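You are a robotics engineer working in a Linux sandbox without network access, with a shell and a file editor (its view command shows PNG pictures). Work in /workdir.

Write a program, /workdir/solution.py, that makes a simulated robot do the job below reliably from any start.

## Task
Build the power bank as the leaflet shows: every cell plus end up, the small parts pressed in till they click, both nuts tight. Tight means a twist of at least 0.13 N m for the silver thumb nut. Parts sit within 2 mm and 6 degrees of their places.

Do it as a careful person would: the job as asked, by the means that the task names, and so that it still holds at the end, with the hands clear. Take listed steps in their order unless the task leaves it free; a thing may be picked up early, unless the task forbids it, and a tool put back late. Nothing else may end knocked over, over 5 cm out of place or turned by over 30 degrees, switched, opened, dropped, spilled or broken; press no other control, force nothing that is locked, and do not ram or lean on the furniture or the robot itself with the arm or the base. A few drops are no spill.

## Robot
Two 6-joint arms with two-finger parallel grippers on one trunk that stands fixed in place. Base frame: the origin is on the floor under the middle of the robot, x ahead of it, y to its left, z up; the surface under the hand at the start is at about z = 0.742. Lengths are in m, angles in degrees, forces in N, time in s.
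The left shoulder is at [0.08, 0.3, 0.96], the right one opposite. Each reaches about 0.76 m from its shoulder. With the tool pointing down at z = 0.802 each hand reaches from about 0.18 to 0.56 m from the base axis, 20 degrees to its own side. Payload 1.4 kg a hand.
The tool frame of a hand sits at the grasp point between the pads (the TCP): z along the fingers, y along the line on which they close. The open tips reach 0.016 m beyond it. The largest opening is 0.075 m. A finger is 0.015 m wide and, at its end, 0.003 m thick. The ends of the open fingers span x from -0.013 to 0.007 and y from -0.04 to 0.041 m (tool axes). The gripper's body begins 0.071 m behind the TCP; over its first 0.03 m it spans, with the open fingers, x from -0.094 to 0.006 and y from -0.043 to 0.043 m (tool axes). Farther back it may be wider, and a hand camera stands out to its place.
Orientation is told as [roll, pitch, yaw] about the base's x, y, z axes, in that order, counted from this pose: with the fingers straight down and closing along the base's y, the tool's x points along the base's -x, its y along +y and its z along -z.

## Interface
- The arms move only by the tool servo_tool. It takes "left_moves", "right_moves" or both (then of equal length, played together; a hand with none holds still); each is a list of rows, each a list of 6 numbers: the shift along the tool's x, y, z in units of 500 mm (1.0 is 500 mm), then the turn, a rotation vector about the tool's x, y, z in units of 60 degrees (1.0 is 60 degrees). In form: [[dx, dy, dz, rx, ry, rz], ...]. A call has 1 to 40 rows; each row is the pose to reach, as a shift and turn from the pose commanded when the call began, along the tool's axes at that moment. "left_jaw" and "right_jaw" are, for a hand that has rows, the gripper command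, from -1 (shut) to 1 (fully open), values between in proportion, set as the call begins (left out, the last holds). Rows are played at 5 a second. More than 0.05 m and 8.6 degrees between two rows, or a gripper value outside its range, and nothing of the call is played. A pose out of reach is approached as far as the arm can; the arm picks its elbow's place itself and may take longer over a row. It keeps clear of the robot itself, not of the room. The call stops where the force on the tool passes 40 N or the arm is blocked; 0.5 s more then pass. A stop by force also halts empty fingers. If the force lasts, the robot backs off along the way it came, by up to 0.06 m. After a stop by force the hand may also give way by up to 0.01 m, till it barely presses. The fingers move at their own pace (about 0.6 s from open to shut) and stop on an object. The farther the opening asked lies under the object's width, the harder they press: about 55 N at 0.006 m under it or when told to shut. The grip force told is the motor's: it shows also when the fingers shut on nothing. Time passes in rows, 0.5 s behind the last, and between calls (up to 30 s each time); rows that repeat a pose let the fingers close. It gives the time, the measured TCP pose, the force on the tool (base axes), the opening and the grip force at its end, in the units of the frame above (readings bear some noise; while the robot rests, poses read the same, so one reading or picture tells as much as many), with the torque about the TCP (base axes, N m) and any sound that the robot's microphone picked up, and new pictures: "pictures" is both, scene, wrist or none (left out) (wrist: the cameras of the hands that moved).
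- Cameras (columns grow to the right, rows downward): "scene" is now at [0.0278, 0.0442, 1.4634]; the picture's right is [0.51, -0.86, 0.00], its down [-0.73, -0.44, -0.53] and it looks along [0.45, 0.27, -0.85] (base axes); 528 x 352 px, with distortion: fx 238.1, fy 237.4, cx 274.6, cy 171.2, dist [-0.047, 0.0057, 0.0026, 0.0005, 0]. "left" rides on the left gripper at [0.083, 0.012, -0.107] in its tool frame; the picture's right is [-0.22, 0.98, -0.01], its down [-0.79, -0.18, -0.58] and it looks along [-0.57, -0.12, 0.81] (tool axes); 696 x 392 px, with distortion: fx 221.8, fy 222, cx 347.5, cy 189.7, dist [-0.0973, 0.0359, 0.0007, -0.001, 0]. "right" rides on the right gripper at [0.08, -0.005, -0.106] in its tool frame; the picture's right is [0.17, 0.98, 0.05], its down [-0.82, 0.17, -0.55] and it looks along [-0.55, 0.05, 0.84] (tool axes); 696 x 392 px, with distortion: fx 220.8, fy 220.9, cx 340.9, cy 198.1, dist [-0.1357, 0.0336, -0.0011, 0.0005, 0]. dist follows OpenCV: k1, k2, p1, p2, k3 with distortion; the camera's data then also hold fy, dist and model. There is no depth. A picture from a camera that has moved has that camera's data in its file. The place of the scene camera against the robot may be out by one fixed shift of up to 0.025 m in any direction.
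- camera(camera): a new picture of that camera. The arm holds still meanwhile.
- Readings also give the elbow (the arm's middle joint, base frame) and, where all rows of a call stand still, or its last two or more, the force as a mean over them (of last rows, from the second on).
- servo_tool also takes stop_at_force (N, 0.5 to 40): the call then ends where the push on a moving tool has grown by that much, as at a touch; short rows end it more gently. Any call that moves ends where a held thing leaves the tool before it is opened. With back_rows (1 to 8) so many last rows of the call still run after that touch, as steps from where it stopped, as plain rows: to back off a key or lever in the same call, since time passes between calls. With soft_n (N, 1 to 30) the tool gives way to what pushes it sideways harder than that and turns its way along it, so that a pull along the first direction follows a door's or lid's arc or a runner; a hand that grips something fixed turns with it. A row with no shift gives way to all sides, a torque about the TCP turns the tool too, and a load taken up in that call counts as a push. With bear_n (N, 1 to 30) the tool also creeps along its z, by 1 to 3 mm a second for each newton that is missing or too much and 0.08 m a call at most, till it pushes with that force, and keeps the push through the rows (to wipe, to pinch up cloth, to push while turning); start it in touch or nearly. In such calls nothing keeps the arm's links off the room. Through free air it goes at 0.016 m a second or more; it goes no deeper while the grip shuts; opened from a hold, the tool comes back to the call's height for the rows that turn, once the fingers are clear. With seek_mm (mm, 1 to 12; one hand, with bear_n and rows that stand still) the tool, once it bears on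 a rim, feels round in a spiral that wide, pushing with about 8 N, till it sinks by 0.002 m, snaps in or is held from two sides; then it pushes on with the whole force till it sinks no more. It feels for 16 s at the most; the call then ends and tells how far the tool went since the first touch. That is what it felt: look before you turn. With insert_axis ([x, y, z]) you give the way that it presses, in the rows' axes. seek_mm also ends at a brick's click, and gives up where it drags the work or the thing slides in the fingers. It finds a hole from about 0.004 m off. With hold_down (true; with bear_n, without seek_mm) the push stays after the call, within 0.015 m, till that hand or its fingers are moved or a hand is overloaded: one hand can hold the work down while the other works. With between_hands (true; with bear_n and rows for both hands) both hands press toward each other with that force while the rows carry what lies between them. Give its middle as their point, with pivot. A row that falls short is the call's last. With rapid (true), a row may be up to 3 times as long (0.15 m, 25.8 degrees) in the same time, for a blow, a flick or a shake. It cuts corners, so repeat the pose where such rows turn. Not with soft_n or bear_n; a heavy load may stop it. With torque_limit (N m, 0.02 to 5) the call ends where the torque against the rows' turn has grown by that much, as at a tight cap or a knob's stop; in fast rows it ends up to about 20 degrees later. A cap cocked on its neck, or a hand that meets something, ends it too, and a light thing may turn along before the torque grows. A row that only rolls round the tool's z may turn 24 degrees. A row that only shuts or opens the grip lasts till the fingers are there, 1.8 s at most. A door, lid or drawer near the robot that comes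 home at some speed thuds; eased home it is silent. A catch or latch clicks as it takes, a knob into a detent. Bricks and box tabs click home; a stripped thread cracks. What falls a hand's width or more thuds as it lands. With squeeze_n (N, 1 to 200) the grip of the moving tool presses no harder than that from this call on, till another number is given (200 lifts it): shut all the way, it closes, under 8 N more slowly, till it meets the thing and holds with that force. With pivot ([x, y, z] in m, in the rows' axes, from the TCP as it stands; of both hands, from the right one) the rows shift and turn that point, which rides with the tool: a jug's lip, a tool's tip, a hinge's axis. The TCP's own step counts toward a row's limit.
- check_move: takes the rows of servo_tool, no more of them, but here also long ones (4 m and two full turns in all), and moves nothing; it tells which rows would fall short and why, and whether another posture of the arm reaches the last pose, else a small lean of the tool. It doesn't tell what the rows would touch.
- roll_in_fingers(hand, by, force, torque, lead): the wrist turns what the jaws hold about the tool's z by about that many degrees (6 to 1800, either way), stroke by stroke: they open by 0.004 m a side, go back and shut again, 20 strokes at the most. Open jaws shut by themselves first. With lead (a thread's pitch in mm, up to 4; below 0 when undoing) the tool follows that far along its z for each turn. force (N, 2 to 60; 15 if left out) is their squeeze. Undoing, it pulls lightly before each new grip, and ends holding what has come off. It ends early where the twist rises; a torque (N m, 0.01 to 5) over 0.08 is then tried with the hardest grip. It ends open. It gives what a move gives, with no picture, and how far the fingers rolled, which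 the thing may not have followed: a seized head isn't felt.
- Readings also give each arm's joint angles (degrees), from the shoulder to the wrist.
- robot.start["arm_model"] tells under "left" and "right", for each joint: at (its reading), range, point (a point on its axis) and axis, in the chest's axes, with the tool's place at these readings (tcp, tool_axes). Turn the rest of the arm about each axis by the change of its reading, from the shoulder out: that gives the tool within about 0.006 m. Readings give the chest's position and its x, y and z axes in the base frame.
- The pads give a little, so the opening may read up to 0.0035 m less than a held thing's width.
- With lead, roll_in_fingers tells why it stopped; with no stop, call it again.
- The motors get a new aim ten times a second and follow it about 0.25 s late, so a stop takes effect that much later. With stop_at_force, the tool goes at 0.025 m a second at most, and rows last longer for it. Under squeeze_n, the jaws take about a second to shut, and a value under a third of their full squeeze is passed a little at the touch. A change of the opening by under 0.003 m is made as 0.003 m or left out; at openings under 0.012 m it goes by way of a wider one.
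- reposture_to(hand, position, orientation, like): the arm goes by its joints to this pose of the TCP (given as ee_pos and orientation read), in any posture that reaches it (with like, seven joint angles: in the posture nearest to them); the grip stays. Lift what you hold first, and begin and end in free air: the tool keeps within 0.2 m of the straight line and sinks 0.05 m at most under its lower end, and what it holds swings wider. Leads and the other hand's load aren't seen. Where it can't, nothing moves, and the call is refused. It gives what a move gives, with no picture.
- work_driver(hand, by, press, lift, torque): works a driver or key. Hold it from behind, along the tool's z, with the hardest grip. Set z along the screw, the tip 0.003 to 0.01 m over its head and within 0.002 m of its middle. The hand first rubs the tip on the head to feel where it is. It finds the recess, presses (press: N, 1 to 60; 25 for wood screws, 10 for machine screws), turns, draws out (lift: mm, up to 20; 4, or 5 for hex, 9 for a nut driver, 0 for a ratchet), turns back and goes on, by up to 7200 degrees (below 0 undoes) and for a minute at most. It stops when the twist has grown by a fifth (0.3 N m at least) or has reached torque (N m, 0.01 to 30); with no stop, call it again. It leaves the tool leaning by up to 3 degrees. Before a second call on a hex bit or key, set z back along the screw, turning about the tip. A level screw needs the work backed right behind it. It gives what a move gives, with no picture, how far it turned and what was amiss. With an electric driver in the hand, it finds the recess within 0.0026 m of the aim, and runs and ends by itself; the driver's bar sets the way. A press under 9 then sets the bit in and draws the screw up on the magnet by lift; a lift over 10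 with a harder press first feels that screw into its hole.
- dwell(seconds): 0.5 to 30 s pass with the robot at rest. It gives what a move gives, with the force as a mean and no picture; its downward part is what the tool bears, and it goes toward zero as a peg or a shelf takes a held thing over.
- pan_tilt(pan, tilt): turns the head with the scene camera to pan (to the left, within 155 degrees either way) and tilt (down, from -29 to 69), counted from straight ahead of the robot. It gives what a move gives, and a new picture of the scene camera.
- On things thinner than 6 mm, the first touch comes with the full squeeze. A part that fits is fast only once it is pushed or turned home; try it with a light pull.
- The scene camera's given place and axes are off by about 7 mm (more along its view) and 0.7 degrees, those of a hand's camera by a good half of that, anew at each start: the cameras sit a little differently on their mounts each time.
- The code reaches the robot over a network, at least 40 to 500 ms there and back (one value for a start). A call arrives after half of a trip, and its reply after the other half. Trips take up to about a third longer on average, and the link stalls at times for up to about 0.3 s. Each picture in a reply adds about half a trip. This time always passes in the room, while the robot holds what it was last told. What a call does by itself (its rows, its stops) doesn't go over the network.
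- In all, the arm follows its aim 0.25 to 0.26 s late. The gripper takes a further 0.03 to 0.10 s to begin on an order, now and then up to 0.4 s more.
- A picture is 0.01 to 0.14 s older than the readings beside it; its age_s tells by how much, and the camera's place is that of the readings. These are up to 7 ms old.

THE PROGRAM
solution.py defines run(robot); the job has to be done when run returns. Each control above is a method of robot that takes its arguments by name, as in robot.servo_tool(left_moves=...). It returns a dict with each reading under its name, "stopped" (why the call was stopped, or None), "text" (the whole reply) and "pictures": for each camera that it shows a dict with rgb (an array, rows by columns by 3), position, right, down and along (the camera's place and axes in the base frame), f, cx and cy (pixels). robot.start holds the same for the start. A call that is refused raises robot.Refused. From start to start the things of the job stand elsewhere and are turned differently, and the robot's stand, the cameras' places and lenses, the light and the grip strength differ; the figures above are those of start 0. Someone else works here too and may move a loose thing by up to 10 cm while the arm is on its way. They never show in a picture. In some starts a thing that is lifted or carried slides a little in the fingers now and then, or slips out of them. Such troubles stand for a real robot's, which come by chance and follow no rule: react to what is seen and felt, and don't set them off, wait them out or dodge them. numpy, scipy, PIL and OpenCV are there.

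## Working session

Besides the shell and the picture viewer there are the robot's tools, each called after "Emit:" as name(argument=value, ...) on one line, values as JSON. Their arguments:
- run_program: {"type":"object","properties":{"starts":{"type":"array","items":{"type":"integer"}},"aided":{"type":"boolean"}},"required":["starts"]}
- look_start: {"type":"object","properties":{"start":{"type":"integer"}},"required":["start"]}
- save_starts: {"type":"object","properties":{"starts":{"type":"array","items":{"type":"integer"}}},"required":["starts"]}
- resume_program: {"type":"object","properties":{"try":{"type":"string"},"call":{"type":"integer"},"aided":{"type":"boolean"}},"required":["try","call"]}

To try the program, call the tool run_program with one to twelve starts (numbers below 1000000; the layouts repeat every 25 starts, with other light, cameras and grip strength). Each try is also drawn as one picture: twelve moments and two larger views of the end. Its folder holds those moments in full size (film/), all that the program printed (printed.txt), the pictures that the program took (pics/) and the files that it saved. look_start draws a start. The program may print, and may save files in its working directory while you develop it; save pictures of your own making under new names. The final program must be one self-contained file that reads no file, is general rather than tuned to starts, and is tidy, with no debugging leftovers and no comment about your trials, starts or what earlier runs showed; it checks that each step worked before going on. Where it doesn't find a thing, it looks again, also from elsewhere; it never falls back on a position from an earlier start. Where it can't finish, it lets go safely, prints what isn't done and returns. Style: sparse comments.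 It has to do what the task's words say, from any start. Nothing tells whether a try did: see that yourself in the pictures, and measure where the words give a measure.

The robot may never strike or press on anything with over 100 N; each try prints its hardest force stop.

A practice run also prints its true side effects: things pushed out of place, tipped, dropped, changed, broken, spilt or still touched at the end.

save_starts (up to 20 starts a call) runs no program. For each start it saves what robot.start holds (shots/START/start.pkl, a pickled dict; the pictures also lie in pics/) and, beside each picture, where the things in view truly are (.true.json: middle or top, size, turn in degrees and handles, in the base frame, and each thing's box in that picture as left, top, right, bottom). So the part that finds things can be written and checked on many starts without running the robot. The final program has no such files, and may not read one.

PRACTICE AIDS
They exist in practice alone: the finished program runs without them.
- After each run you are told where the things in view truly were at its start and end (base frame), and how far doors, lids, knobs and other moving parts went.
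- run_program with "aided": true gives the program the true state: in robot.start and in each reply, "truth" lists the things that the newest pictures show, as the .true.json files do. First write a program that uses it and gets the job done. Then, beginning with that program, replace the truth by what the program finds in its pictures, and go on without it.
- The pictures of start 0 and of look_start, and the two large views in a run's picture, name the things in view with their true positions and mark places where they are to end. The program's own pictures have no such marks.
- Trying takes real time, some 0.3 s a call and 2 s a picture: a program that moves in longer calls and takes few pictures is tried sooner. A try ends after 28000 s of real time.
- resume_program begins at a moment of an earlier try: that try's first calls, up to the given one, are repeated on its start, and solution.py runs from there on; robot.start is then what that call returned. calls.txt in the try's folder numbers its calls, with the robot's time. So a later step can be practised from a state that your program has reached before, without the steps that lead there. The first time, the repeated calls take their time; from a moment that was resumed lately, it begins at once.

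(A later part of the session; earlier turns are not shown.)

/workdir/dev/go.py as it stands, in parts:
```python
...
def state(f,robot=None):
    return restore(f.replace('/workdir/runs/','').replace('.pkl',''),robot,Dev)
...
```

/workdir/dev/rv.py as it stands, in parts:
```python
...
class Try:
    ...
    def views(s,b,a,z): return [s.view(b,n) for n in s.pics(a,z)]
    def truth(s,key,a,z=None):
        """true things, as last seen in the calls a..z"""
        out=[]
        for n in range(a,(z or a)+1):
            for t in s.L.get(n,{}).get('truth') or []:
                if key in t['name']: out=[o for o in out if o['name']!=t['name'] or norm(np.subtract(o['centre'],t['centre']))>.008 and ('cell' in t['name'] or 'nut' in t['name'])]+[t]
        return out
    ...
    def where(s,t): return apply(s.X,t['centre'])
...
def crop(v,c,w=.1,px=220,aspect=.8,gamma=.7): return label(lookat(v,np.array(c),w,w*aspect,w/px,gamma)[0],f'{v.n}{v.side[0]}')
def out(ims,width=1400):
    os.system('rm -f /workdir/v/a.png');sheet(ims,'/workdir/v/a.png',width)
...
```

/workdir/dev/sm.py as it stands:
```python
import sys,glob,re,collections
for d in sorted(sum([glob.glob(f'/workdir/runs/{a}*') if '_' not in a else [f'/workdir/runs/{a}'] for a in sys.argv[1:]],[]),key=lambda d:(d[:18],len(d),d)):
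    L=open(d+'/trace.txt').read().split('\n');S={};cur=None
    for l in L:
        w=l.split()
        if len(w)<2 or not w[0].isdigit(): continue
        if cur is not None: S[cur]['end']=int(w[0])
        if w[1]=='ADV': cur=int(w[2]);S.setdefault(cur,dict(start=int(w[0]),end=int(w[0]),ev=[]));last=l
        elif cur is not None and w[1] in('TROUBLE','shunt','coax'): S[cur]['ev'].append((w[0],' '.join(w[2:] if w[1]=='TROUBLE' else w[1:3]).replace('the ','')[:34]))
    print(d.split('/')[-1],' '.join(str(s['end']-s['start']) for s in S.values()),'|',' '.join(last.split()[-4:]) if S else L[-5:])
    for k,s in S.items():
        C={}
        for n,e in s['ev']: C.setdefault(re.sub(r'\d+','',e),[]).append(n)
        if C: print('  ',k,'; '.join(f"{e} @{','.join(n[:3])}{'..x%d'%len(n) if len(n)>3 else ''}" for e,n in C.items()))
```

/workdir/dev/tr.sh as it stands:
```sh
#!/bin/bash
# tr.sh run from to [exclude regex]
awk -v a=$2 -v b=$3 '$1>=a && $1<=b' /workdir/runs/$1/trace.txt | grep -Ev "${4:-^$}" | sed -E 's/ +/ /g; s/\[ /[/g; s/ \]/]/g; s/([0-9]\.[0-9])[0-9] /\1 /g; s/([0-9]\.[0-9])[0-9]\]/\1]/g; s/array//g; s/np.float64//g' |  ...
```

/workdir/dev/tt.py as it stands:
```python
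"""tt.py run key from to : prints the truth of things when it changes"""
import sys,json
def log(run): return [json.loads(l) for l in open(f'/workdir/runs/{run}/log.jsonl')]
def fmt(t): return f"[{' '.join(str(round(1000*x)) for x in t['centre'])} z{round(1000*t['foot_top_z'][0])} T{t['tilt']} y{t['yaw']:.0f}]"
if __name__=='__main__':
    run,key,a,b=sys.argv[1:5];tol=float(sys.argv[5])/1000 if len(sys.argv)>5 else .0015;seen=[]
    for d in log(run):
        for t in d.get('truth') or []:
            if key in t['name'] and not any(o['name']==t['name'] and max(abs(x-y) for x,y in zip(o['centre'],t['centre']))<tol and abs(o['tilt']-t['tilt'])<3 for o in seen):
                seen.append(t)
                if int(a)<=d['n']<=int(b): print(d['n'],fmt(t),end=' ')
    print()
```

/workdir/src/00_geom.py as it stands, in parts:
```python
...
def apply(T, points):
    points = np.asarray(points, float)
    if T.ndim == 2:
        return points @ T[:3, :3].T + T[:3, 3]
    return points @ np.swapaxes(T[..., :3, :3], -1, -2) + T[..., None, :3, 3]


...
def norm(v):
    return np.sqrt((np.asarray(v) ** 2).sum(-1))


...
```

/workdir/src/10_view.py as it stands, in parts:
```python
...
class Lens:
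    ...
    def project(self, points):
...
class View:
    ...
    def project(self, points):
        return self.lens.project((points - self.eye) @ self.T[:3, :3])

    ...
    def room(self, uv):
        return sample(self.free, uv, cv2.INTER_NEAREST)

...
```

Emit:
run_program(starts=[101,102,103,104,105,106,107,108,110,112,120,122], aided=true)

```text
start 101: the program ran to its end; ended at 1224 s after 428 calls; force stops 0; side effects: none; picture: runs/047_start101/film.png
truly, at the start (base frame, m): pink round cell middle [0.494, 0.647, 0.767], turned -4.0 degrees; pink round cell middle [0.465, 0.513, 0.772], turned -152.0 degrees; pink round cell middle [0.278, 0.578, 0.767], turned 40.0 degrees; pink round cell middle [0.357, 0.46, 0.767], turned 89.0 degrees; green round cell middle [0.468, 0.565, 0.772], turned 55.0 degrees; green round cell middle [0.463, 0.462, 0.772], turned -17.0 degrees; green round cell middle [0.419, 0.697, 0.767], turned -106.0 degrees; green round cell middle [0.28, 0.476, 0.767], turned 109.0 degrees; teal case sleeve middle [0.294, 0.339, 0.769], turned 36.0 degrees; yellow contact plate middle [0.649, 0.172, 0.748], turned 86.0 degrees; black top plate middle [0.549, 0.352, 0.748], turned -98.0 degrees; blue charge board middle [0.576, 0.189, 0.748], turned 105.0 degrees; white port block middle [0.339, 0.158, 0.741], turned -108.0 degrees; square lamp chip middle [0.59, 0.061, 0.748], turned 70.0 degrees; silver thumb nut middle [0.335, 0.253, 0.74], turned -35.0 degrees; silver thumb nut middle [0.255, 0.097, 0.74], turned -56.0 degrees
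truly, at the end (base frame, m): pink round cell middle [0.469, 0.331, 0.779], turned -134.0 degrees; pink round cell middle [0.461, 0.373, 0.779], turned 56.0 degrees; pink round cell middle [0.465, 0.352, 0.779], turned -121.0 degrees; pink round cell middle [0.323, 0.466, 0.743], turned 75.0 degrees; green round cell middle [0.303, 0.021, 0.767], turned -66.0 degrees; green round cell middle [0.224, -0.001, 0.767], turned -46.0 degrees; green round cell middle [0.226, 0.043, 0.767], turned 72.0 degrees; green round cell middle [0.225, 0.491, 0.743], turned 77.0 degrees; teal case sleeve middle [0.305, 0.018, 0.769], turned -105.0 degrees; yellow contact plate middle [0.649, 0.172, 0.748], turned 86.0 degrees; black top plate middle [0.548, 0.35, 0.748], turned -90.0 degrees; blue charge board middle [0.576, 0.189, 0.748], turned 105.0 degrees; white port block middle [0.339, 0.158, 0.741], turned -108.0 degrees; square lamp chip middle [0.59, 0.061, 0.748], turned 70.0 degrees; silver thumb nut middle [0.287, 0.18, 0.74], turned -84.0 degrees; silver thumb nut middle [0.255, 0.097, 0.74], turned -56.0 degrees
FAIL 3 pink cell the green cell is no longer where it was

start 102: the program ran to its end; ended at 3279 s after 1152 calls; force stops 0; side effects: none; picture: runs/047_start102/film.png
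truly, at the start (base frame, m): pink round cell middle [0.579, 0.262, 0.77], turned -67.0 degrees; pink round cell middle [0.526, 0.172, 0.77], turned 69.0 degrees; pink round cell middle [0.396, 0.24, 0.765], turned -170.0 degrees; pink round cell middle [0.605, 0.307, 0.77], turned -25.0 degrees; green round cell middle [0.481, 0.198, 0.77], turned -76.0 degrees; green round cell middle [0.507, 0.243, 0.77], turned -180.0 degrees; green round cell middle [0.493, 0.307, 0.765], turned 133.0 degrees; green round cell middle [0.553, 0.217, 0.77], turned 55.0 degrees; teal case sleeve middle [0.67, 0.271, 0.768], turned 60.0 degrees; yellow contact plate middle [0.569, -0.159, 0.746], turned 90.0 degrees; black top plate middle [0.647, 0.093, 0.746], turned 121.0 degrees; blue charge board middle [0.494, -0.126, 0.746], turned -107.0 degrees; white port block middle [0.506, -0.289, 0.742], turned -125.0 degrees; square lamp chip middle [0.486, -0.253, 0.746], turned 101.0 degrees; silver thumb nut middle [0.555, 0.13, 0.738], turned -19.0 degrees; silver thumb nut middle [0.466, -0.203, 0.742], turned 91.0 degrees
truly, at the end (base frame, m): teal case sleeve middle [0.489, 0.043, 0.793], turned -105.0 degrees; black top plate middle [0.489, 0.043, 0.832], turned -105.0 degrees; blue charge board middle [0.488, 0.043, 0.819], turned -105.0 degrees; white port block middle [0.482, 0.019, 0.827], turned -105.0 degrees; silver thumb nut middle [0.475, -0.006, 0.842], turned 66.0 degrees; silver thumb nut middle [0.502, 0.093, 0.842], turned 71.0 degrees; white lamp dome middle [0.49, 0.045, 0.839], turned 56.0 degrees; red push button middle [0.496, 0.069, 0.837], turned 159.0 degrees; new phone screen middle [0.409, -0.342, 0.745], turned 168.0 degrees; gold phone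 body middle [0.392, -0.425, 0.747], turned 168.0 degrees; grey parts mat middle [0.392, -0.425, 0.737], turned -102.0 degrees; black rubber bed middle [0.374, -0.509, 0.746], turned 168.0 degrees; wooden cell block middle [0.539, 0.253, 0.74], turned -121.0 degrees; blue parts mat middle [0.503, -0.181, 0.737], turned -95.0 degrees
built 18

start 103: the program ran to its end; ended at 2904 s after 1183 calls; force stops 0; side effects: none; picture: runs/047_start103/film.png
truly, at the start (base frame, m): pink round cell middle [0.544, 0.504, 0.782], turned -107.0 degrees; pink round cell middle [0.536, 0.28, 0.787], turned 163.0 degrees; pink round cell middle [0.331, 0.328, 0.782], turned 155.0 degrees; pink round cell middle [0.419, 0.228, 0.757], turned -86.0 degrees; green round cell middle [0.532, 0.385, 0.787], turned 33.0 degrees; green round cell middle [0.534, 0.333, 0.787], turned 89.0 degrees; green round cell middle [0.415, 0.485, 0.782], turned 17.0 degrees; green round cell middle [0.287, 0.263, 0.782], turned -122.0 degrees; teal case sleeve middle [0.64, 0.39, 0.784], turned -97.0 degrees; yellow contact plate middle [0.614, -0.047, 0.761], turned 91.0 degrees; black top plate middle [0.622, 0.209, 0.762], turned -90.0 degrees; blue charge board middle [0.544, -0.015, 0.761], turned 86.0 degrees; white port block middle [0.353, 0.076, 0.755], turned -72.0 degrees; square lamp chip middle [0.553, -0.157, 0.761], turned -106.0 degrees; silver thumb nut middle [0.667, -0.003, 0.754], turned -139.0 degrees; silver thumb nut middle [0.396, 0.139, 0.754], turned 143.0 degrees
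truly, at the end (base frame, m): teal case sleeve middle [0.504, 0.139, 0.809], turned 90.0 degrees; black top plate middle [0.503, 0.139, 0.849], turned -90.0 degrees; white port block middle [0.503, 0.114, 0.844], turned -90.0 degrees; silver thumb nut middle [0.685, -0.015, 0.757], turned -62.0 degrees; silver thumb nut middle [0.504, 0.19, 0.859], turned -76.0 degrees; white lamp dome middle [0.381, -0.107, 0.757], turned -168.0 degrees; red push button middle [0.527, 0.056, 0.763], turned -168.0 degrees; gold phone body middle [0.531, -0.344, 0.762], turned -179.0 degrees; wooden cell block middle [0.494, 0.356, 0.756], turned -84.0 degrees; grey parts mat middle [0.531, -0.344, 0.753], turned -89.0 degrees; new phone screen middle [0.53, -0.248, 0.76], turned -179.0 degrees; black rubber bed middle [0.532, -0.44, 0.761], turned -179.0 degrees; black cell base middle [0.504, 0.139, 0.807], turned -90.0 degrees; blue parts mat middle [0.557, -0.074, 0.753], turned -86.0 degrees
FAIL 15 nut the nut was not what it seemed

start 104: the program ran to its end; ended at 1873 s after 709 calls; force stops 0; side effects: none; picture: runs/047_start104/film.png
truly, at the start (base frame, m): pink round cell middle [0.6, 0.214, 0.782], turned -169.0 degrees; pink round cell middle [0.651, -0.011, 0.782], turned 152.0 degrees; pink round cell middle [0.482, 0.115, 0.787], turned 6.0 degrees; pink round cell middle [0.481, 0.064, 0.787], turned 17.0 degrees; green round cell middle [0.533, 0.114, 0.787], turned -135.0 degrees; green round cell middle [0.531, 0.012, 0.787], turned -148.0 degrees; green round cell middle [0.433, 0.228, 0.782], turned 53.0 degrees; green round cell middle [0.48, 0.013, 0.787], turned -75.0 degrees; teal case sleeve middle [0.727, 0.078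, 0.784], turned -124.0 degrees; yellow contact plate middle [0.572, -0.308, 0.762], turned 95.0 degrees; black top plate middle [0.604, -0.107, 0.764], turned 94.0 degrees; blue charge board middle [0.507, -0.258, 0.762], turned -109.0 degrees; white port block middle [0.303, -0.194, 0.757], turned -57.0 degrees; square lamp chip middle [0.468, -0.391, 0.762], turned 81.0 degrees; silver thumb nut middle [0.503, -0.367, 0.759], turned -155.0 degrees; silver thumb nut middle [0.353, -0.388, 0.756], turned 53.0 degrees
truly, at the end (base frame, m): pink round cell middle [0.507, -0.133, 0.794], turned 146.0 degrees; green round cell middle [0.492, -0.106, 0.794], turned 135.0 degrees; green round cell middle [0.497, -0.086, 0.794], turned -175.0 degrees; green round cell middle [0.486, -0.127, 0.794], turned -74.0 degrees; green round cell middle [0.503, -0.065, 0.794], turned -85.0 degrees; teal case sleeve middle [0.794, 0.064, 0.784], turned -127.0 degrees; yellow contact plate middle [0.504, -0.099, 0.83], turned -105.0 degrees; black top plate middle [0.604, -0.107, 0.764], turned 94.0 degrees; blue charge board middle [0.504, -0.099, 0.834], turned -105.0 degrees; white port block middle [0.498, -0.123, 0.842], turned -106.0 degrees; square lamp chip middle [0.505, -0.097, 0.838], turned 165.0 degrees; silver thumb nut middle [0.503, -0.367, 0.759], turned -155.0 degrees; silver thumb nut middle [0.353, -0.388, 0.756], turned 53.0 degrees; white lamp dome middle [0.385, -0.094, 0.758], turned -97.0 degrees; red push button middle [0.264, -0.178, 0.756], turned 62.0 degrees; new phone screen middle [0.429, -0.478, 0.762], turned 165.0 degrees
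FAIL 12 sleeve no hand can take the sleeve

start 105: the program ran to its end; ended at 1816 s after 786 calls; force stops 0; side effects: none; picture: runs/047_start105/film.png
truly, at the start (base frame, m): pink round cell middle [0.484, 0.38, 0.768], turned 66.0 degrees; pink round cell middle [0.53, 0.388, 0.768], turned -63.0 degrees; pink round cell middle [0.545, 0.295, 0.768], turned 139.0 degrees; pink round cell middle [0.491, 0.334, 0.768], turned 60.0 degrees; green round cell middle [0.538, 0.341, 0.768], turned -35.0 degrees; green round cell middle [0.523, 0.434, 0.768], turned 24.0 degrees; green round cell middle [0.322, 0.285, 0.763], turned -8.0 degrees; green round cell middle [0.499, 0.287, 0.768], turned 37.0 degrees; teal case sleeve middle [0.621, 0.351, 0.765], turned 104.0 degrees; yellow contact plate middle [0.704, -0.018, 0.746], turned -93.0 degrees; black top plate middle [0.671, 0.168, 0.746], turned -70.0 degrees; blue charge board middle [0.63, -0.017, 0.746], turned 122.0 degrees; white port block middle [0.426, 0.042, 0.74], turned -10.0 degrees; silver thumb nut middle [0.538, 0.223, 0.74], turned 80.0 degrees; silver thumb nut middle [0.54, -0.015, 0.743], turned -93.0 degrees; white lamp dome middle [0.543, -0.158, 0.741], turned -116.0 degrees
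truly, at the end (base frame, m): pink round cell middle [0.551, 0.108, 0.774], turned 46.0 degrees; pink round cell middle [0.547, 0.127, 0.774], turned 172.0 degrees; pink round cell middle [0.543, 0.146, 0.774], turned 35.0 degrees; pink round cell middle [0.539, 0.166, 0.774], turned -67.0 degrees; green round cell middle [0.519, 0.162, 0.774], turned -30.0 degrees; green round cell middle [0.528, 0.123, 0.774], turned -117.0 degrees; green round cell middle [0.524, 0.143, 0.774], turned -69.0 degrees; teal case sleeve middle [0.621, 0.351, 0.765], turned 104.0 degrees; yellow contact plate middle [0.704, -0.018, 0.746], turned -93.0 degrees; black top plate middle [0.671, 0.168, 0.746], turned -70.0 degrees; blue charge board middle [0.63, -0.017, 0.746], turned 122.0 degrees; white port block middle [0.426, 0.042, 0.74], turned -10.0 degrees; square lamp chip middle [0.665, -0.142, 0.746], turned -74.0 degrees; silver thumb nut middle [0.538, 0.223, 0.74], turned 80.0 degrees; silver thumb nut middle [0.54, -0.015, 0.743], turned -93.0 degrees; white lamp dome middle [0.543, -0.158, 0.741], turned -116.0 degrees
FAIL 7 green cell the green cell was not what it seemed

start 106: the program ran to its end; ended at 1835 s after 606 calls; force stops 0; side effects: none; picture: runs/047_start106/film.png
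truly, at the start (base frame, m): pink round cell middle [0.478, 0.394, 0.781], turned 12.0 degrees; pink round cell middle [0.431, 0.395, 0.781], turned 27.0 degrees; pink round cell middle [0.43, 0.301, 0.781], turned 78.0 degrees; pink round cell middle [0.461, 0.194, 0.776], turned -85.0 degrees; green round cell middle [0.477, 0.347, 0.781], turned -38.0 degrees; green round cell middle [0.43, 0.348, 0.781], turned 71.0 degrees; green round cell middle [0.476, 0.3, 0.781], turned 63.0 degrees; green round cell middle [0.476, 0.254, 0.781], turned 156.0 degrees; teal case sleeve middle [0.593, 0.325, 0.779], turned 98.0 degrees; yellow contact plate middle [0.686, -0.089, 0.761], turned 102.0 degrees; black top plate middle [0.651, 0.104, 0.761], turned 100.0 degrees; blue charge board middle [0.608, -0.073, 0.761], turned 85.0 degrees; white port block middle [0.417, -0.034, 0.753], turned -38.0 degrees; square lamp chip middle [0.628, -0.199, 0.761], turned 97.0 degrees; silver thumb nut middle [0.438, 0.091, 0.752], turned 61.0 degrees; white lamp dome middle [0.483, -0.131, 0.755], turned 29.0 degrees
truly, at the end (base frame, m): pink round cell middle [0.538, 0.117, 0.788], turned 1.0 degrees; pink round cell middle [0.551, 0.058, 0.788], turned -134.0 degrees; pink round cell middle [0.547, 0.078, 0.788], turned 92.0 degrees; pink round cell middle [0.543, 0.097, 0.788], turned -51.0 degrees; green round cell middle [0.531, 0.054, 0.788], turned -8.0 degrees; green round cell middle [0.527, 0.074, 0.788], turned -46.0 degrees; green round cell middle [0.523, 0.093, 0.788], turned -55.0 degrees; green round cell middle [0.519, 0.112, 0.788], turned -78.0 degrees; teal case sleeve middle [0.593, 0.325, 0.779], turned 98.0 degrees; yellow contact plate middle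 [0.73, -0.088, 0.758], turned 47.0 degrees; black top plate middle [0.651, 0.104, 0.761], turned 100.0 degrees; blue charge board middle [0.325, 0.042, 0.749], turned 141.0 degrees; white port block middle [0.417, -0.034, 0.753], turned -38.0 degrees; square lamp chip middle [0.634, -0.194, 0.761], turned 95.0 degrees; silver thumb nut middle [0.438, 0.091, 0.752], turned 61.0 degrees; silver thumb nut middle [0.785, -0.071, 0.752], turned 81.0 degrees
FAIL 8 contact plate no hand can take the contact plate

start 107: the program ran to its end; ended at 2439 s after 1077 calls; force stops 0; side effects: none; picture: runs/047_start107/film.png
truly, at the start (base frame, m): pink round cell middle [0.608, 0.293, 0.765], turned -163.0 degrees; pink round cell middle [0.438, 0.25, 0.77], turned -92.0 degrees; pink round cell middle [0.431, 0.203, 0.77], turned -125.0 degrees; pink round cell middle [0.423, 0.155, 0.77], turned -24.0 degrees; green round cell middle [0.576, 0.188, 0.765], turned -45.0 degrees; green round cell middle [0.47, 0.148, 0.77], turned -120.0 degrees; green round cell middle [0.488, 0.362, 0.765], turned -51.0 degrees; green round cell middle [0.478, 0.195, 0.77], turned -63.0 degrees; teal case sleeve middle [0.65, 0.205, 0.768], turned -75.0 degrees; yellow contact plate middle [0.615, -0.176, 0.748], turned -134.0 degrees; black top plate middle [0.654, 0.034, 0.748], turned -87.0 degrees; blue charge board middle [0.555, -0.131, 0.748], turned -117.0 degrees; white port block middle [0.546, -0.277, 0.746], turned 160.0 degrees; square lamp chip middle [0.51, -0.267, 0.748], turned 50.0 degrees; silver thumb nut middle [0.352, -0.191, 0.74], turned -117.0 degrees; silver thumb nut middle [0.334, 0.035, 0.74], turned 164.0 degrees
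truly, at the end (base frame, m): pink round cell middle [0.515, 0.045, 0.777], turned 95.0 degrees; pink round cell middle [0.514, 0.026, 0.777], turned -84.0 degrees; pink round cell middle [0.511, 0.005, 0.777], turned -138.0 degrees; pink round cell middle [0.518, 0.065, 0.777], turned 2.0 degrees; green round cell middle [0.498, 0.067, 0.777], turned -17.0 degrees; green round cell middle [0.495, 0.048, 0.777], turned -63.0 degrees; green round cell middle [0.493, 0.028, 0.777], turned -108.0 degrees; teal case sleeve middle [0.65, 0.205, 0.768], turned -75.0 degrees; yellow contact plate middle [0.615, -0.176, 0.748], turned -134.0 degrees; black top plate middle [0.654, 0.034, 0.748], turned -87.0 degrees; blue charge board middle [0.555, -0.131, 0.748], turned -117.0 degrees; white port block middle [0.546, -0.277, 0.746], turned 160.0 degrees; square lamp chip middle [0.51, -0.267, 0.748], turned 50.0 degrees; silver thumb nut middle [0.352, -0.191, 0.74], turned -117.0 degrees; silver thumb nut middle [0.311, 0.031, 0.74], turned 24.0 degrees; white lamp dome middle [0.309, -0.081, 0.743], turned 40.0 degrees
FAIL 7 green cell the green cell does not go home

start 108: the program ran to its end; ended at 2947 s after 1002 calls; force stops 0; side effects: none; picture: runs/047_start108/film.png
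truly, at the start (base frame, m): pink round cell middle [0.51, 0.075, 0.782], turned -61.0 degrees; pink round cell middle [0.47, 0.046, 0.782], turned 116.0 degrees; pink round cell middle [0.481, 0.116, 0.782], turned -127.0 degrees; pink round cell middle [0.43, 0.017, 0.782], turned 120.0 degrees; green round cell middle [0.551, 0.105, 0.782], turned 103.0 degrees; green round cell middle [0.4, 0.057, 0.782], turned 96.0 degrees; green round cell middle [0.661, 0.178, 0.777], turned -135.0 degrees; green round cell middle [0.441, 0.086, 0.782], turned -55.0 degrees; teal case sleeve middle [0.647, 0.036, 0.78], turned -39.0 degrees; yellow contact plate middle [0.448, -0.35, 0.758], turned 30.0 degrees; black top plate middle [0.598, -0.185, 0.759], turned -141.0 degrees; blue charge board middle [0.4, -0.287, 0.758], turned -132.0 degrees; white port block middle [0.27, -0.231, 0.752], turned 150.0 degrees; square lamp chip middle [0.331, -0.384, 0.758], turned 53.0 degrees; silver thumb nut middle [0.374, 0.0, 0.751], turned 23.0 degrees; silver thumb nut middle [0.391, -0.139, 0.751], turned 63.0 degrees
truly, at the end (base frame, m): teal case sleeve middle [0.482, -0.138, 0.803], turned -129.0 degrees; black top plate middle [0.481, -0.137, 0.841], turned -128.0 degrees; white port block middle [0.467, -0.156, 0.836], turned 51.0 degrees; silver thumb nut middle [0.512, -0.099, 0.851], turned -76.0 degrees; silver thumb nut middle [0.451, -0.175, 0.851], turned 161.0 degrees; white lamp dome middle [0.482, -0.136, 0.848], turned 4.0 degrees; red push button middle [0.497, -0.117, 0.845], turned 65.0 degrees; new phone screen middle [0.255, -0.453, 0.758], turned 147.0 degrees; gold phone body middle [0.202, -0.535, 0.76], turned 147.0 degrees; grey parts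 mat middle [0.202, -0.535, 0.75], turned -123.0 degrees; blue parts mat middle [0.382, -0.335, 0.75], turned -127.0 degrees; black rubber bed middle [0.149, -0.617, 0.758], turned 147.0 degrees; wooden cell block middle [0.474, 0.081, 0.753], turned -144.0 degrees; black cell base middle [0.481, -0.137, 0.802], turned -129.0 degrees
built 18

start 110: the program ran to its end; ended at 4861 s after 1611 calls; force stops 0; side effects: none; picture: runs/047_start110/film.png
truly, at the start (base frame, m): pink round cell middle [0.523, 0.34, 0.78], turned -34.0 degrees; pink round cell middle [0.493, 0.303, 0.78], turned -143.0 degrees; pink round cell middle [0.597, 0.28, 0.78], turned -156.0 degrees; pink round cell middle [0.53, 0.273, 0.78], turned -83.0 degrees; green round cell middle [0.487, 0.37, 0.78], turned -31.0 degrees; green round cell middle [0.56, 0.31, 0.78], turned -18.0 degrees; green round cell middle [0.305, 0.287, 0.776], turned 53.0 degrees; green round cell middle [0.567, 0.243, 0.78], turned 11.0 degrees; teal case sleeve middle [0.467, 0.495, 0.778], turned -156.0 degrees; yellow contact plate middle [0.648, -0.065, 0.758], turned 112.0 degrees; black top plate middle [0.613, 0.131, 0.758], turned 87.0 degrees; blue charge board middle [0.573, -0.032, 0.758], turned 90.0 degrees; white port block middle [0.394, 0.101, 0.752], turned -67.0 degrees; square lamp chip middle [0.575, -0.183, 0.758], turned -91.0 degrees; silver thumb nut middle [0.516, -0.128, 0.755], turned 11.0 degrees; silver thumb nut middle [0.428, -0.281, 0.751], turned -145.0 degrees
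truly, at the end (base frame, m): teal case sleeve middle [0.515, 0.107, 0.801], turned 99.0 degrees; black top plate middle [0.514, 0.107, 0.836], turned -81.0 degrees; white port block middle [0.519, 0.085, 0.832], turned -82.0 degrees; silver thumb nut middle [0.508, 0.153, 0.845], turned 30.0 degrees; silver thumb nut middle [0.522, 0.061, 0.845], turned 79.0 degrees; white lamp dome middle [0.716, -0.031, 0.754], turned 18.0 degrees; red push button middle [0.51, -0.08, 0.755], turned -39.0 degrees; wooden cell block middle [0.516, 0.308, 0.753], turned -39.0 degrees; new phone screen middle [0.603, -0.291, 0.757], turned -173.0 degrees; gold phone body middle [0.614, -0.38, 0.759], turned -173.0 degrees; grey parts mat middle [0.614, -0.38, 0.75], turned -83.0 degrees; black rubber bed middle [0.626, -0.468, 0.758], turned -173.0 degrees; blue parts mat middle [0.586, -0.095, 0.75], turned -86.0 degrees
CAP 16

start 112: the program ran to its end; ended at 2065 s after 932 calls; force stops 0; side effects: none; picture: runs/047_start112/film.png
truly, at the start (base frame, m): pink round cell middle [0.402, 0.165, 0.78], turned -95.0 degrees; pink round cell middle [0.438, 0.266, 0.78], turned -54.0 degrees; pink round cell middle [0.472, 0.232, 0.78], turned 102.0 degrees; pink round cell middle [0.369, 0.2, 0.78], turned 26.0 degrees; green round cell middle [0.437, 0.198, 0.78], turned 165.0 degrees; green round cell middle [0.63, 0.086, 0.775], turned 65.0 degrees; green round cell middle [0.404, 0.233, 0.78], turned 18.0 degrees; green round cell middle [0.334, 0.166, 0.78], turned -17.0 degrees; teal case sleeve middle [0.616, 0.164, 0.778], turned 156.0 degrees; yellow contact plate middle [0.648, -0.218, 0.757], turned 94.0 degrees; black top plate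 middle [0.659, -0.024, 0.757], turned 98.0 degrees; blue charge board middle [0.576, -0.186, 0.757], turned -75.0 degrees; white port block middle [0.444, -0.079, 0.751], turned 91.0 degrees; square lamp chip middle [0.578, -0.324, 0.757], turned -97.0 degrees; silver thumb nut middle [0.633, -0.304, 0.754], turned -162.0 degrees; silver thumb nut middle [0.674, -0.328, 0.754], turned -106.0 degrees
truly, at the end (base frame, m): pink round cell middle [0.527, 0.003, 0.787], turned -78.0 degrees; pink round cell middle [0.525, -0.037, 0.787], turned -45.0 degrees; pink round cell middle [0.528, 0.023, 0.787], turned -36.0 degrees; pink round cell middle [0.525, -0.017, 0.787], turned 33.0 degrees; green round cell middle [0.435, -0.058, 0.753], turned 95.0 degrees; green round cell middle [0.506, -0.016, 0.787], turned 31.0 degrees; green round cell middle [0.507, 0.004, 0.787], turned 53.0 degrees; green round cell middle [0.508, 0.024, 0.787], turned -35.0 degrees; teal case sleeve middle [0.616, 0.164, 0.778], turned 156.0 degrees; yellow contact plate middle [0.648, -0.218, 0.757], turned 94.0 degrees; black top plate middle [0.659, -0.024, 0.757], turned 98.0 degrees; blue charge board middle [0.576, -0.186, 0.757], turned -75.0 degrees; white port block middle [0.445, -0.093, 0.751], turned 125.0 degrees; square lamp chip middle [0.578, -0.324, 0.757], turned -97.0 degrees; silver thumb nut middle [0.633, -0.304, 0.754], turned -162.0 degrees; silver thumb nut middle [0.674, -0.328, 0.754], turned -106.0 degrees
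FAIL 7 green cell the green cell does not go home

start 120: the program ran to its end; ended at 2472 s after 1008 calls; force stops 0; side effects: none; picture: runs/047_start120/film.png
truly, at the start (base frame, m): pink round cell middle [0.566, 0.239, 0.771], turned 180.0 degrees; pink round cell middle [0.569, 0.192, 0.771], turned 22.0 degrees; pink round cell middle [0.519, 0.236, 0.771], turned 2.0 degrees; pink round cell middle [0.455, 0.035, 0.766], turned -163.0 degrees; green round cell middle [0.563, 0.286, 0.771], turned -138.0 degrees; green round cell middle [0.591, 0.082, 0.766], turned 84.0 degrees; green round cell middle [0.602, 0.364, 0.766], turned -139.0 degrees; green round cell middle [0.522, 0.189, 0.771], turned 98.0 degrees; teal case sleeve middle [0.509, 0.395, 0.769], turned -100.0 degrees; yellow contact plate middle [0.652, -0.182, 0.75], turned 78.0 degrees; black top plate middle [0.656, 0.049, 0.75], turned 77.0 degrees; blue charge board middle [0.575, -0.156, 0.75], turned 101.0 degrees; white port block middle [0.501, -0.151, 0.747], turned 33.0 degrees; silver thumb nut middle [0.377, -0.152, 0.742], turned 84.0 degrees; white lamp dome middle [0.434, -0.231, 0.744], turned -178.0 degrees; black rubber bed middle [0.492, -0.537, 0.75], turned 130.0 degrees
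truly, at the end (base frame, m): pink round cell middle [0.551, -0.033, 0.778], turned 56.0 degrees; green round cell middle [0.531, 0.007, 0.778], turned -150.0 degrees; green round cell middle [0.532, -0.033, 0.778], turned 64.0 degrees; green round cell middle [0.531, -0.013, 0.778], turned 144.0 degrees; green round cell middle [0.532, 0.026, 0.778], turned 83.0 degrees; teal case sleeve middle [0.509, 0.395, 0.769], turned -100.0 degrees; yellow contact plate middle [0.541, -0.003, 0.811], turned -89.0 degrees; black top plate middle [0.656, 0.048, 0.75], turned 76.0 degrees; blue charge board middle [0.54, 0.001, 0.816], turned -86.0 degrees; white port block middle [0.502, -0.15, 0.747], turned 32.0 degrees; silver thumb nut middle [0.377, -0.152, 0.742], turned 84.0 degrees; white lamp dome middle [0.434, -0.231, 0.744], turned -178.0 degrees; black rubber bed middle [0.492, -0.537, 0.75], turned 130.0 degrees; gold phone body middle [0.563, -0.477, 0.751], turned 130.0 degrees; grey parts mat middle [0.563, -0.477, 0.742], turned -140.0 degrees; wooden cell block middle [0.541, 0.214, 0.744], turned -86.0 degrees
FAIL 9 charge board no hand can take the charge board

start 122: the program ran to its end; ended at 3235 s after 1168 calls; force stops 0; side effects: none; picture: runs/047_start122/film.png
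truly, at the start (base frame, m): pink round cell middle [0.66, 0.33, 0.771], turned 110.0 degrees; pink round cell middle [0.467, 0.235, 0.777], turned -125.0 degrees; pink round cell middle [0.493, 0.282, 0.777], turned 165.0 degrees; pink round cell middle [0.363, 0.131, 0.771], turned -22.0 degrees; green round cell middle [0.539, 0.256, 0.777], turned 59.0 degrees; green round cell middle [0.572, 0.176, 0.771], turned 151.0 degrees; green round cell middle [0.338, 0.341, 0.771], turned -3.0 degrees; green round cell middle [0.513, 0.209, 0.777], turned -124.0 degrees; teal case sleeve middle [0.651, 0.232, 0.774], turned 53.0 degrees; yellow contact plate middle [0.517, -0.185, 0.75], turned -110.0 degrees; black top plate middle [0.616, 0.057, 0.752], turned -96.0 degrees; blue charge board middle [0.468, -0.131, 0.75], turned -104.0 degrees; white port block middle [0.385, -0.015, 0.745], turned -44.0 degrees; square lamp chip middle [0.416, -0.248, 0.75], turned -143.0 degrees; silver thumb nut middle [0.439, -0.12, 0.747], turned -68.0 degrees; silver thumb nut middle [0.306, -0.237, 0.744], turned -47.0 degrees
truly, at the end (base frame, m): teal case sleeve middle [0.469, 0.044, 0.799], turned -103.0 degrees; black top plate middle [0.469, 0.045, 0.84], turned -103.0 degrees; blue charge board middle [0.47, 0.044, 0.826], turned -103.0 degrees; white port block middle [0.464, 0.019, 0.835], turned 76.0 degrees; square lamp chip middle [0.47, 0.046, 0.83], turned -14.0 degrees; silver thumb nut middle [0.225, 0.079, 0.747], turned -133.0 degrees; silver thumb nut middle [0.481, 0.095, 0.85], turned -71.0 degrees; white lamp dome middle [0.562, -0.048, 0.747], turned 172.0 degrees; red push button middle [0.329, -0.086, 0.744], turned -47.0 degrees; gold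 phone body middle [0.382, -0.44, 0.752], turned 145.0 degrees; new phone screen middle [0.431, -0.37, 0.75], turned 145.0 degrees; grey parts mat middle [0.382, -0.44, 0.742], turned -125.0 degrees; black rubber bed middle [0.333, -0.511, 0.75], turned 145.0 degrees; wooden cell block middle [0.499, 0.245, 0.746], turned -119.0 degrees; blue parts mat middle [0.457, -0.183, 0.742], turned -110.0 degrees
FAIL 15 nut the nut was not what it seemed
```

```bash
cd /workdir; python dev/sm.py 047 | cut -c1-620
```

```text
047_start101 59 72 84 168 | t 1164 cpu 177
   2 pink cell slipped out of fingers @188
   3 shunt green @260,300,316..x4; green cell is no longer where it w @263; shunt sleeve @282; shunt nut @335; shunt top @350,385,407
047_start102 65 36 47 59 50 46 40 39 42 51 30 32 133 55 89 190 51 52 | t 3260 cpu 176
   12 sleeve slipped out of fingers @595
   13 shunt top @715
   15 nut is no longer where it was @863
047_start103 59 58 49 61 38 55 33 40 83 59 55 31 79 34 88 316 | t 2844 cpu 276
   3 shunt pink @211
   8 shunt contact @438; contact plate has moved @466
   9 shunt charge @521
   10 shunt lamp @580
   15 nut has moved @869; coax nut @876; nut was not what it seemed @898,1181
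047_start104 102 95 54 37 35 44 54 54 28 30 31 34 66 | t 1847 cpu 163
   0 top plate was not what it seemed @54
   12 coax sleeve @643; sleeve was not what it seemed @672; no hand can take sleeve @689,696,700..x4
047_start105 57 38 56 34 119 35 58 344 | t 1732 cpu 158
   7 green cell has moved @446,456; green cell was not what it seemed @465
047_start106 58 44 61 59 48 40 36 57 158 | t 1805 cpu 170
   8 coax contact @448,468,483..x4; shunt charge @517,531,568; charge board has moved @520; charge board was not caught well @549; no hand can take contact plate @602
047_start107 47 53 34 56 43 225 132 442 | t 2356 cpu 220
   5 green cell has moved @341; green cell is no longer where it w @441
   6 green cell has moved @506,516; green cell was not what it seemed @525; shunt green @535
047_start108 64 52 47 45 42 35 53 54 29 54 30 35 86 50 105 81 47 48 | t 2929 cpu 155
   12 shunt sleeve @585
047_start110 77 30 33 115 63 40 42 52 100 64 61 31 61 71 181 543 2 | t 4854 cpu 200
   3 pink cell was not caught well @238
   6 green cell has moved @406
   8 contact plate was not caught well @516; shunt contact @533
   9 shunt charge @597
   13 shunt top @814
047_start112 60 67 50 89 51 75 54 441 | t 1980 cpu 190
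   5 green cell slipped out of fingers @375; green cell has moved @388
047_start120 94 58 52 156 40 39 48 42 78 356 | t 2420 cpu 252
   3 pink cell slipped out of fingers @331
   8 shunt contact @574
   9 charge board was not caught well @712; no hand can take charge board @992; coax charge @995
047_start122 74 32 45 40 59 34 40 48 29 133 33 41 65 44 128 278 | t 3180 cpu 253
   9 charge board slipped out of finger @460
   15 shunt nut @890; nut was not what it seemed @915,1065,1085..x6; coax nut @1125
```

```bash
cd /workdir && W=125 dev/tr.sh 047_start112 492 620 'lies|refine|miss|trim' | head -48; python dev/tt.py 047_start112 green 492 600 3 | cut -c1-900
```

```text
535 found [(green cell, 10)]
535 found [(green cell, 11)]
535 ADV 7 green cell t 1366 cpu 113
579 found [(green cell, 7)]
579 found [(green cell, 11), (green cell, 5)]
579 ADV 7 green cell t 1442 cpu 122
```

```bash
cd /workdir && W=150 dev/tr.sh 047_start112 372 400 'refine|miss|trim|ADV'; grep found runs/047_start112/trace.txt | tail -14 | cut -c1-60 | paste -sd' '; python dev/tt.py 047_start112 green 372 378 3 | cut -c1-600; echo; W=150 dev/tr.sh 047_start105 442 490 'refine|miss|trim|ADV'; dev/r <<'E'
ims=[]
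for run,a,z,c in ('047.112',376,386,(.435,-.058,.753)),('047.112',492,535,(.435,-.058,.753)),('047.105',443,470,(.322,.285,.763)):
    t=Try(run);b=t.state(a);c=apply(t.X,c)
    vs=[v for v in t.views(b,a,z) if v.room(v.project(c[None]))[0]>0];vs.sort(key=lambda v:norm(v.eye-c))
    ims+=[crop(v,c,.2,230) for v in vs[:6]]
out(ims)
E
```

```text
372 gauge [-0.1 -0.1 0.2 -0.0 0.0 -0.0] [49] 0.8 None
374 STOP stopped in row 8 (left hand): the held thing left the tool; the commanded pose is now the measured one 
375 TROUBLE the green cell slipped out of the fingers
386 found []
386 lies green cell [(0, 12, -12), (1, 2, -24), (0, 15, -8), (0, 13, -12)]
386 lies green cell [(1, 6, -31), (1, 7, -30), (0, 4, -32), (0, 7, -28)]
386 found [(green cell, 13), (green cell, 6)]
386 plan green cell [406.6 227.6 767.4] left 1.5 40
388 seen [-7.2 2.3 0.2] 0.5 0.2 112
388 TROUBLE the green cell has moved
396 lies green cell [(1, 60, 88), (1, 12, -17), (0, 6, -28), (0, 6, -24)]
396 review green cell [401.1 229.5 767.7] 1 0.6
396 polarity 4.88
396 plan green cell [401.1 229.5 767.7] left 1.4 40
667 found [(green cell, 10), (green cell, 6)] 667 found [(green cell, 11), (green cell, 7)] 711 found [(green cell, 8), (green cell, 5)] 711 found [(green cell, 11), (green cell, 9)] 755 found [(green cell, 7), (green cell, 4)] 755 found [(green cell, 12)] 799 found [(green cell, 7), (green cell, 6)] 799 found [(green cell, 16), (green cell, 8)] 843 found [(green cell, 8), (green cell, 3)] 843 found [(green cell, 13), (green cell, 7)] 887 found [(green cell, 9)] 887 found [(green cell, 9), (green cell, 9)] 931 found [(green cell, 13), (green cell, 10)] 931 found [(green cell, 10)]
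374 [429 32 753 z744 T90 y95] 374 [397 234 780 z749 T0 y20] 375 [435 -63 753 z743 T90 y95] 376 [435 -58 753 z741 T90 y95] 

442 inspect green cell [-0.5 0.2 -0.1 0.4 0.6 0.0] [49, 36, 31] 0.4 0.94
442 plan green cell [519.1 169.4 776.3] left 2.5 25
446 seen [-12.2 -9.1 -1.5] 0.6 0.2 149
446 TROUBLE the green cell has moved
453 lies green cell [(1, 29, 19), (1, 8, -21), (0, 7, -11), (0, 11, -9)]
453 review green cell [508.4 154.2 773.9] 1 0.29
453 polarity 2.18
453 plan green cell [508.4 154.2 773.9] left 3.0 30
456 seen [-4.4 7.2 -0.2] 0.5 0.2 113
456 TROUBLE the green cell has moved
465 lies green cell [(1, 10, -22), (1, 15, -9), (0, 10, -5), (0, 8, -6)]
465 review green cell [515.3 166.6 766.2] 1 0.15
465 TROUBLE the green cell was not what it seemed
477 found []
477 lies green cell [(1, 12, -20), (1, 13, -19), (0, 10, -33), (0, 13, -22)]
477 lies green cell [(1, 9, -28), (1, 9, -28), (0, 7, -36), (0, 16, -13)]
477 found [(green cell, 14), (green cell, 13)]
```

View /workdir/v/a.png

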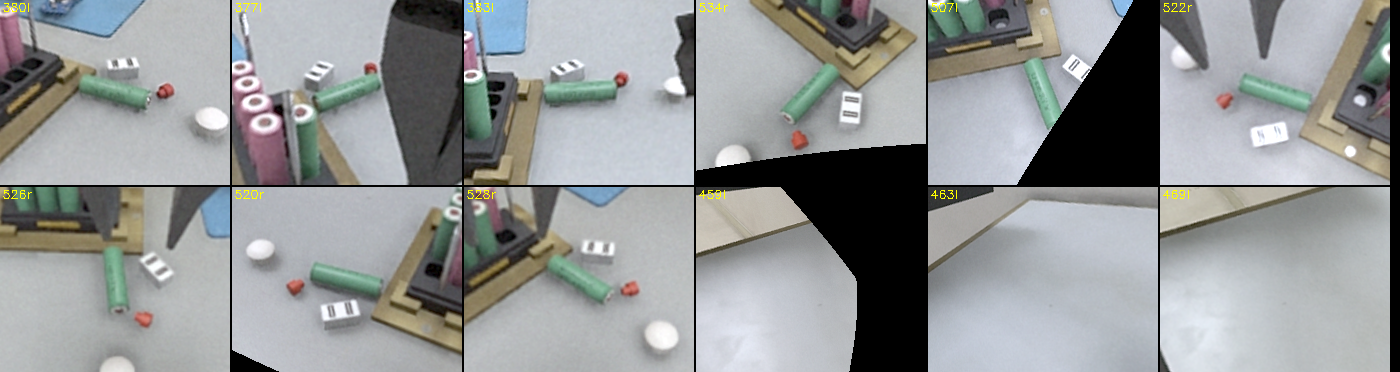

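```bash
cd /workdir && W=135 dev/tr.sh 047_start105 230 350 'refine|miss|trim|ADV|seen|lies' | awk '!/plan/ || !p{print} {p=/plan/}' | cut -c1-118; echo;  W=118 dev/tr.sh 047_start107 278 640 'refine|miss|trim|ADV|seen|lies|gauge|found' | awk '!/plan/ || !p{print} {p=/plan/}' | head -44
```

```text
230 inspect pink cell [0.5 0.4 -0.2 0.3 -0.0 -0.5] [70, 26, 27] 0.7 0.96
230 plan green cell [515.7 441.8 758.9] left 1.0 20
237 gap 16.0 16.9
238 gauge [-0.3 0.3 -0.3 0.6 0.9 -0.1] [47] 1.0 None
244 gauge [0.0 -0.9 2.6 -1.7 -0.1 -0.1] [50, 41] 0.7 (([-0.04, -0.2 , 0.1]), 0.75, [43, 71], (0.25))
250 depth [-0.0 0.6 -3.9 -0.1 0.1 0.0] [-5.8 3. 0.5] stir
253 gauge [0.5 2.3 -1.3 2.6 -0.5 0.7] [59] 0.8 (([-0.07, -0.05, -0.]), 0.75, [45, 30], (0.27))
258 depth [0.6 0.1 -0.5 -0.1 -0.0 -0.2] [-0.6 0.5 1.1] stir
261 depth [-0.8 0.3 -0.6 -0.0 0.0 0.0] [-2.4 0.6 0.] stir
262 gauge [-0.2 -1.2 -1.3 -0.8 0.0 0.0] [58] 0.9 (([-0.15, -0.15, 0.1]), 0.66, [33, 20], (0.67))
270 depth [-0.8 -0.4 -2.5 -0.4 0.1 0.1] [-2.6 1.3 1.4] stir
273 press 5 [-3.4 1.8 4.7] 
274 press 10 [-0.4 -0.7 11.6] 
280 inspect green cell [1.3 -0.5 10.3 -6.1 2.7 1.8] [17, 19, 20] 0.2 0.26
280 plan green cell [531.9 348.9 759.1] left 2.0 30
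290 gap 15.9 16.9
291 gauge [0.1 -0.0 0.1 -0.6 -0.3 -0.3] [53] 0.8 None
296 gauge [-1.0 -0.1 0.6 0.3 -0.0 0.0] [53, 43] 0.6 (([0.35, -0.23, -0.0]), 0.78, [71, 73], (0.26))
304 depth [1.1 -0.8 -2.6 -0.0 -0.1 0.1] [-4. 1.8 -0.7] stir
307 gauge [-2.1 -0.4 0.1 0.2 0.6 -0.0] [44, 35] 0.8 (([-0.1 , 0.12, -0.0]), 0.76, [53, 61], (0.27))
331 depth [-3.0 -2.5 -1.9 -0.6 0.9 0.1] [-1.1 0.5 8.4] stir
334 depth [-4. 4.5 -2.4 0.7 0.7 0.0] [-2.6 0.9 7.5] stir
335 gauge [-18.0 -10.2 2.6 -9.6 17.2 -0.0] [37, 42] 0.6 (([-0.16, -0.63, 0.0]), 0.78, [72, 49], (0.28))
343 depth [-1.6 1.5 -3.9 0.3 0.3 0.2] [-0.3 0.1 0.8] stir
349 inspect green cell [-0.5 0.7 0.1 0.5 0.5 0.3] [27, 18, 15] 0.2 0.98
349 plan green cell [493.5 294.5 759.2] left 1.3 20

278 inspect green cell [0.7 -0.3 -0.2 -0.4 -0.1 -1.0] [64, 29, 45] 0.6 0.89
278 plan green cell [456.6 142.6 765.7] left 1.1 25
287 gap 16.400000000000002 17.2
300 depth [-0.5 -0.3 -2.9 -0.3 0.5 -0.2] [-7.5 3.8 -1.9] stir
311 depth [-0.2 0.0 0.2 0.0 -0.2 -0.0] [-0.6 -0.5 0.2] stir
314 depth [-0.7 0.7 0.8 -0.0 -0.2 0.0] [4.8 -2.7 -0.9] stir
323 depth [-0.0 -0.7 -1.2 -0.0 0.3 -0.3] [-0.2 0.8 0.5] stir
327 depth [-0.1 1. -4.0 0.1 0.3 -0.2] [-3.8 1. -0.9] stir
330 press 5 [-3.8 2.2 3.4] 
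331 press 10 [-0.8 -2.1 11.2] 
337 inspect green cell [1.1 3.2 12.4 4.0 0.4 -0.0] [26, 32, 25] 0.3 0.47
337 plan green cell [464.8 189.9 765.6] left 1.6 25
341 TROUBLE the green cell has moved
348 review green cell [452.6 189.4 765.6] 1 0.68
348 polarity 5.25
348 plan green cell [452.6 189.4 765.6] left 1.7 30
356 gap 16.099999999999998 17.2
366 depth [-1.4 -0.0 -4.3 0.3 0.3 -0.2] [-2.1 2.8 -0.2] stir
395 depth [12.9 -1.6 14.5 -1.8 -1.2 0.5] [-0.9 4.2 19.9] stir
398 depth [13.5 1.5 12.8 -1.5 -1.3 0.7] [2.9 4.2 15.6] stir
424 depth [-64.3 6.9 -51.6 0.8 13.9 -1.8] [2.2 -0.8 1.3] stir
428 depth [-80.3 4.4 -56.5 1.0 16.2 -2.1] [-3.6 3.1 0.4] stir
437 plan green cell [387.0 36.5 761.6] left 1.4 25
441 TROUBLE the green cell is no longer where it was
457 review green cell [381.1 44.2 739.1] 0 0.64
457 polarity -2.71
457 plan green cell [476.5 358.0 761.7] left 1.6 25
467 gap 16.099999999999998 17.2
479 depth [-0.2 1.5 -2.2 0.2 0.3 0.2] [0.1 0.1 0.3] stir
494 depth [1.1 -0.3 0.6 0.2 -0.4 -0.0] [-1.6 0.5 1.4] stir
497 depth [-2.2 1.8 -5.8 0.6 0.3 -0.1] [0.9 -1.3 0.9] stir
503 inspect green cell [-0.5 -0.0 -1.4 0.6 0.6 0.2] [20, 17, 15] 0.2 0.87
503 plan green cell [482.1 40.6 785.3] left 1.9 25
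506 TROUBLE the green cell has moved
512 review green cell [474.2 47. 784.8] 1 0.34
512 polarity 1.46
512 plan green cell [474.2 47. 784.8] left 1.8 25
516 TROUBLE the green cell has moved
525 review green cell [481.7 41.6 784.4] 1 0.18
525 TROUBLE the green cell was not what it seemed
535 plan green cell [381.4 45.1 739.1] None inf None
535 shunt green cell right 4.7 [200. -100. 731.] 1.0
551 gap 16.400000000000002 17.2
569 review green cell [200.5 -100. 758.9] 1 0.53
```

```bash
cd /workdir && cat >> dev/rv.py <<'E'
def track(t,key,a,z,T,mid,near=.04,tol=.7):
    """true middle of things near the seat pose T, in its frame (mm), and tilt"""
    o,last=[],[]
    for n in range(a,z+1):
        now=[(apply(inv(T),t.where(x))/MM-[0,0,mid],x) for x in t.truth(key,n)];now=[x for x in now if norm(x[0][:2])<near/MM]
        for p,x in now:
            if not any(norm(p-q)<tol for q in last): o.append(f"{n}[{p[0]:.1f} {p[1]:.1f} {p[2]:.1f} T{tt.tilt(x):.0f}]")
        if now: last=[p for p,_ in now]
    print(' '.join(o))
E
grep -n "T{" dev/tt.py | cut -c1-330
```

```text
4:def fmt(t): return f"[{' '.join(str(round(1000*x)) for x in t['centre'])} z{round(1000*t['foot_top_z'][0])} T{t['tilt']} y{t['yaw']:.0f}]"
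```

```bash
cd /workdir && sed -i "s/T{tt.tilt(x):.0f}/T{x['tilt']}/" dev/rv.py; dev/r <<'E'
ims=[]
for run,a,z in ('047.105',253,280),('047.107',303,337):
    t=Try(run);b=t.state(a);S=b.seat;track(t,'green',a,z,S.at(),32.5*b.scene.holder.shape.scale/MM,.012,1.2)
    for x in b.arms: x.held=None
    ims+=[crop(v,S.at()[:3,3]+[0,0,.045],.13,230) for v in t.views(b,z-11,z)[-6:]]
out(ims)
E
```

```text
253[0.2 -0.0 18.1 T1] 255[0.8 -0.9 20.1 T3] 257[0.8 -0.9 16.1 T3] 259[-2.8 -0.8 17.1 T5] 260[-1.5 -1.1 16.1 T5] 263[0.2 -0.1 23.1 T4] 265[2.4 0.2 23.1 T4] 267[2.1 -1.2 23.1 T4] 269[-1.5 -1.1 16.1 T4] 271[2.4 0.2 16.1 T4] 277[-1.4 2.5 15.1 T13]
303[-1.9 0.0 18.7 T3] 304[-1.9 0.0 20.7 T4] 310[-1.6 -0.9 19.7 T4] 312[1.5 2.4 19.7 T3] 313[-1.9 0.0 20.7 T3] 316[-1.2 -1.9 21.7 T5] 318[-0.4 1.7 23.7 T4] 320[-1.0 0.4 22.7 T5] 322[-1.6 -0.9 18.7 T5] 324[-1.5 4.5 24.7 T5] 325[-2.3 1.0 16.7 T5] 328[-0.8 2.6 15.7 T5] 332[-1.7 2.3 18.7 T6]
```

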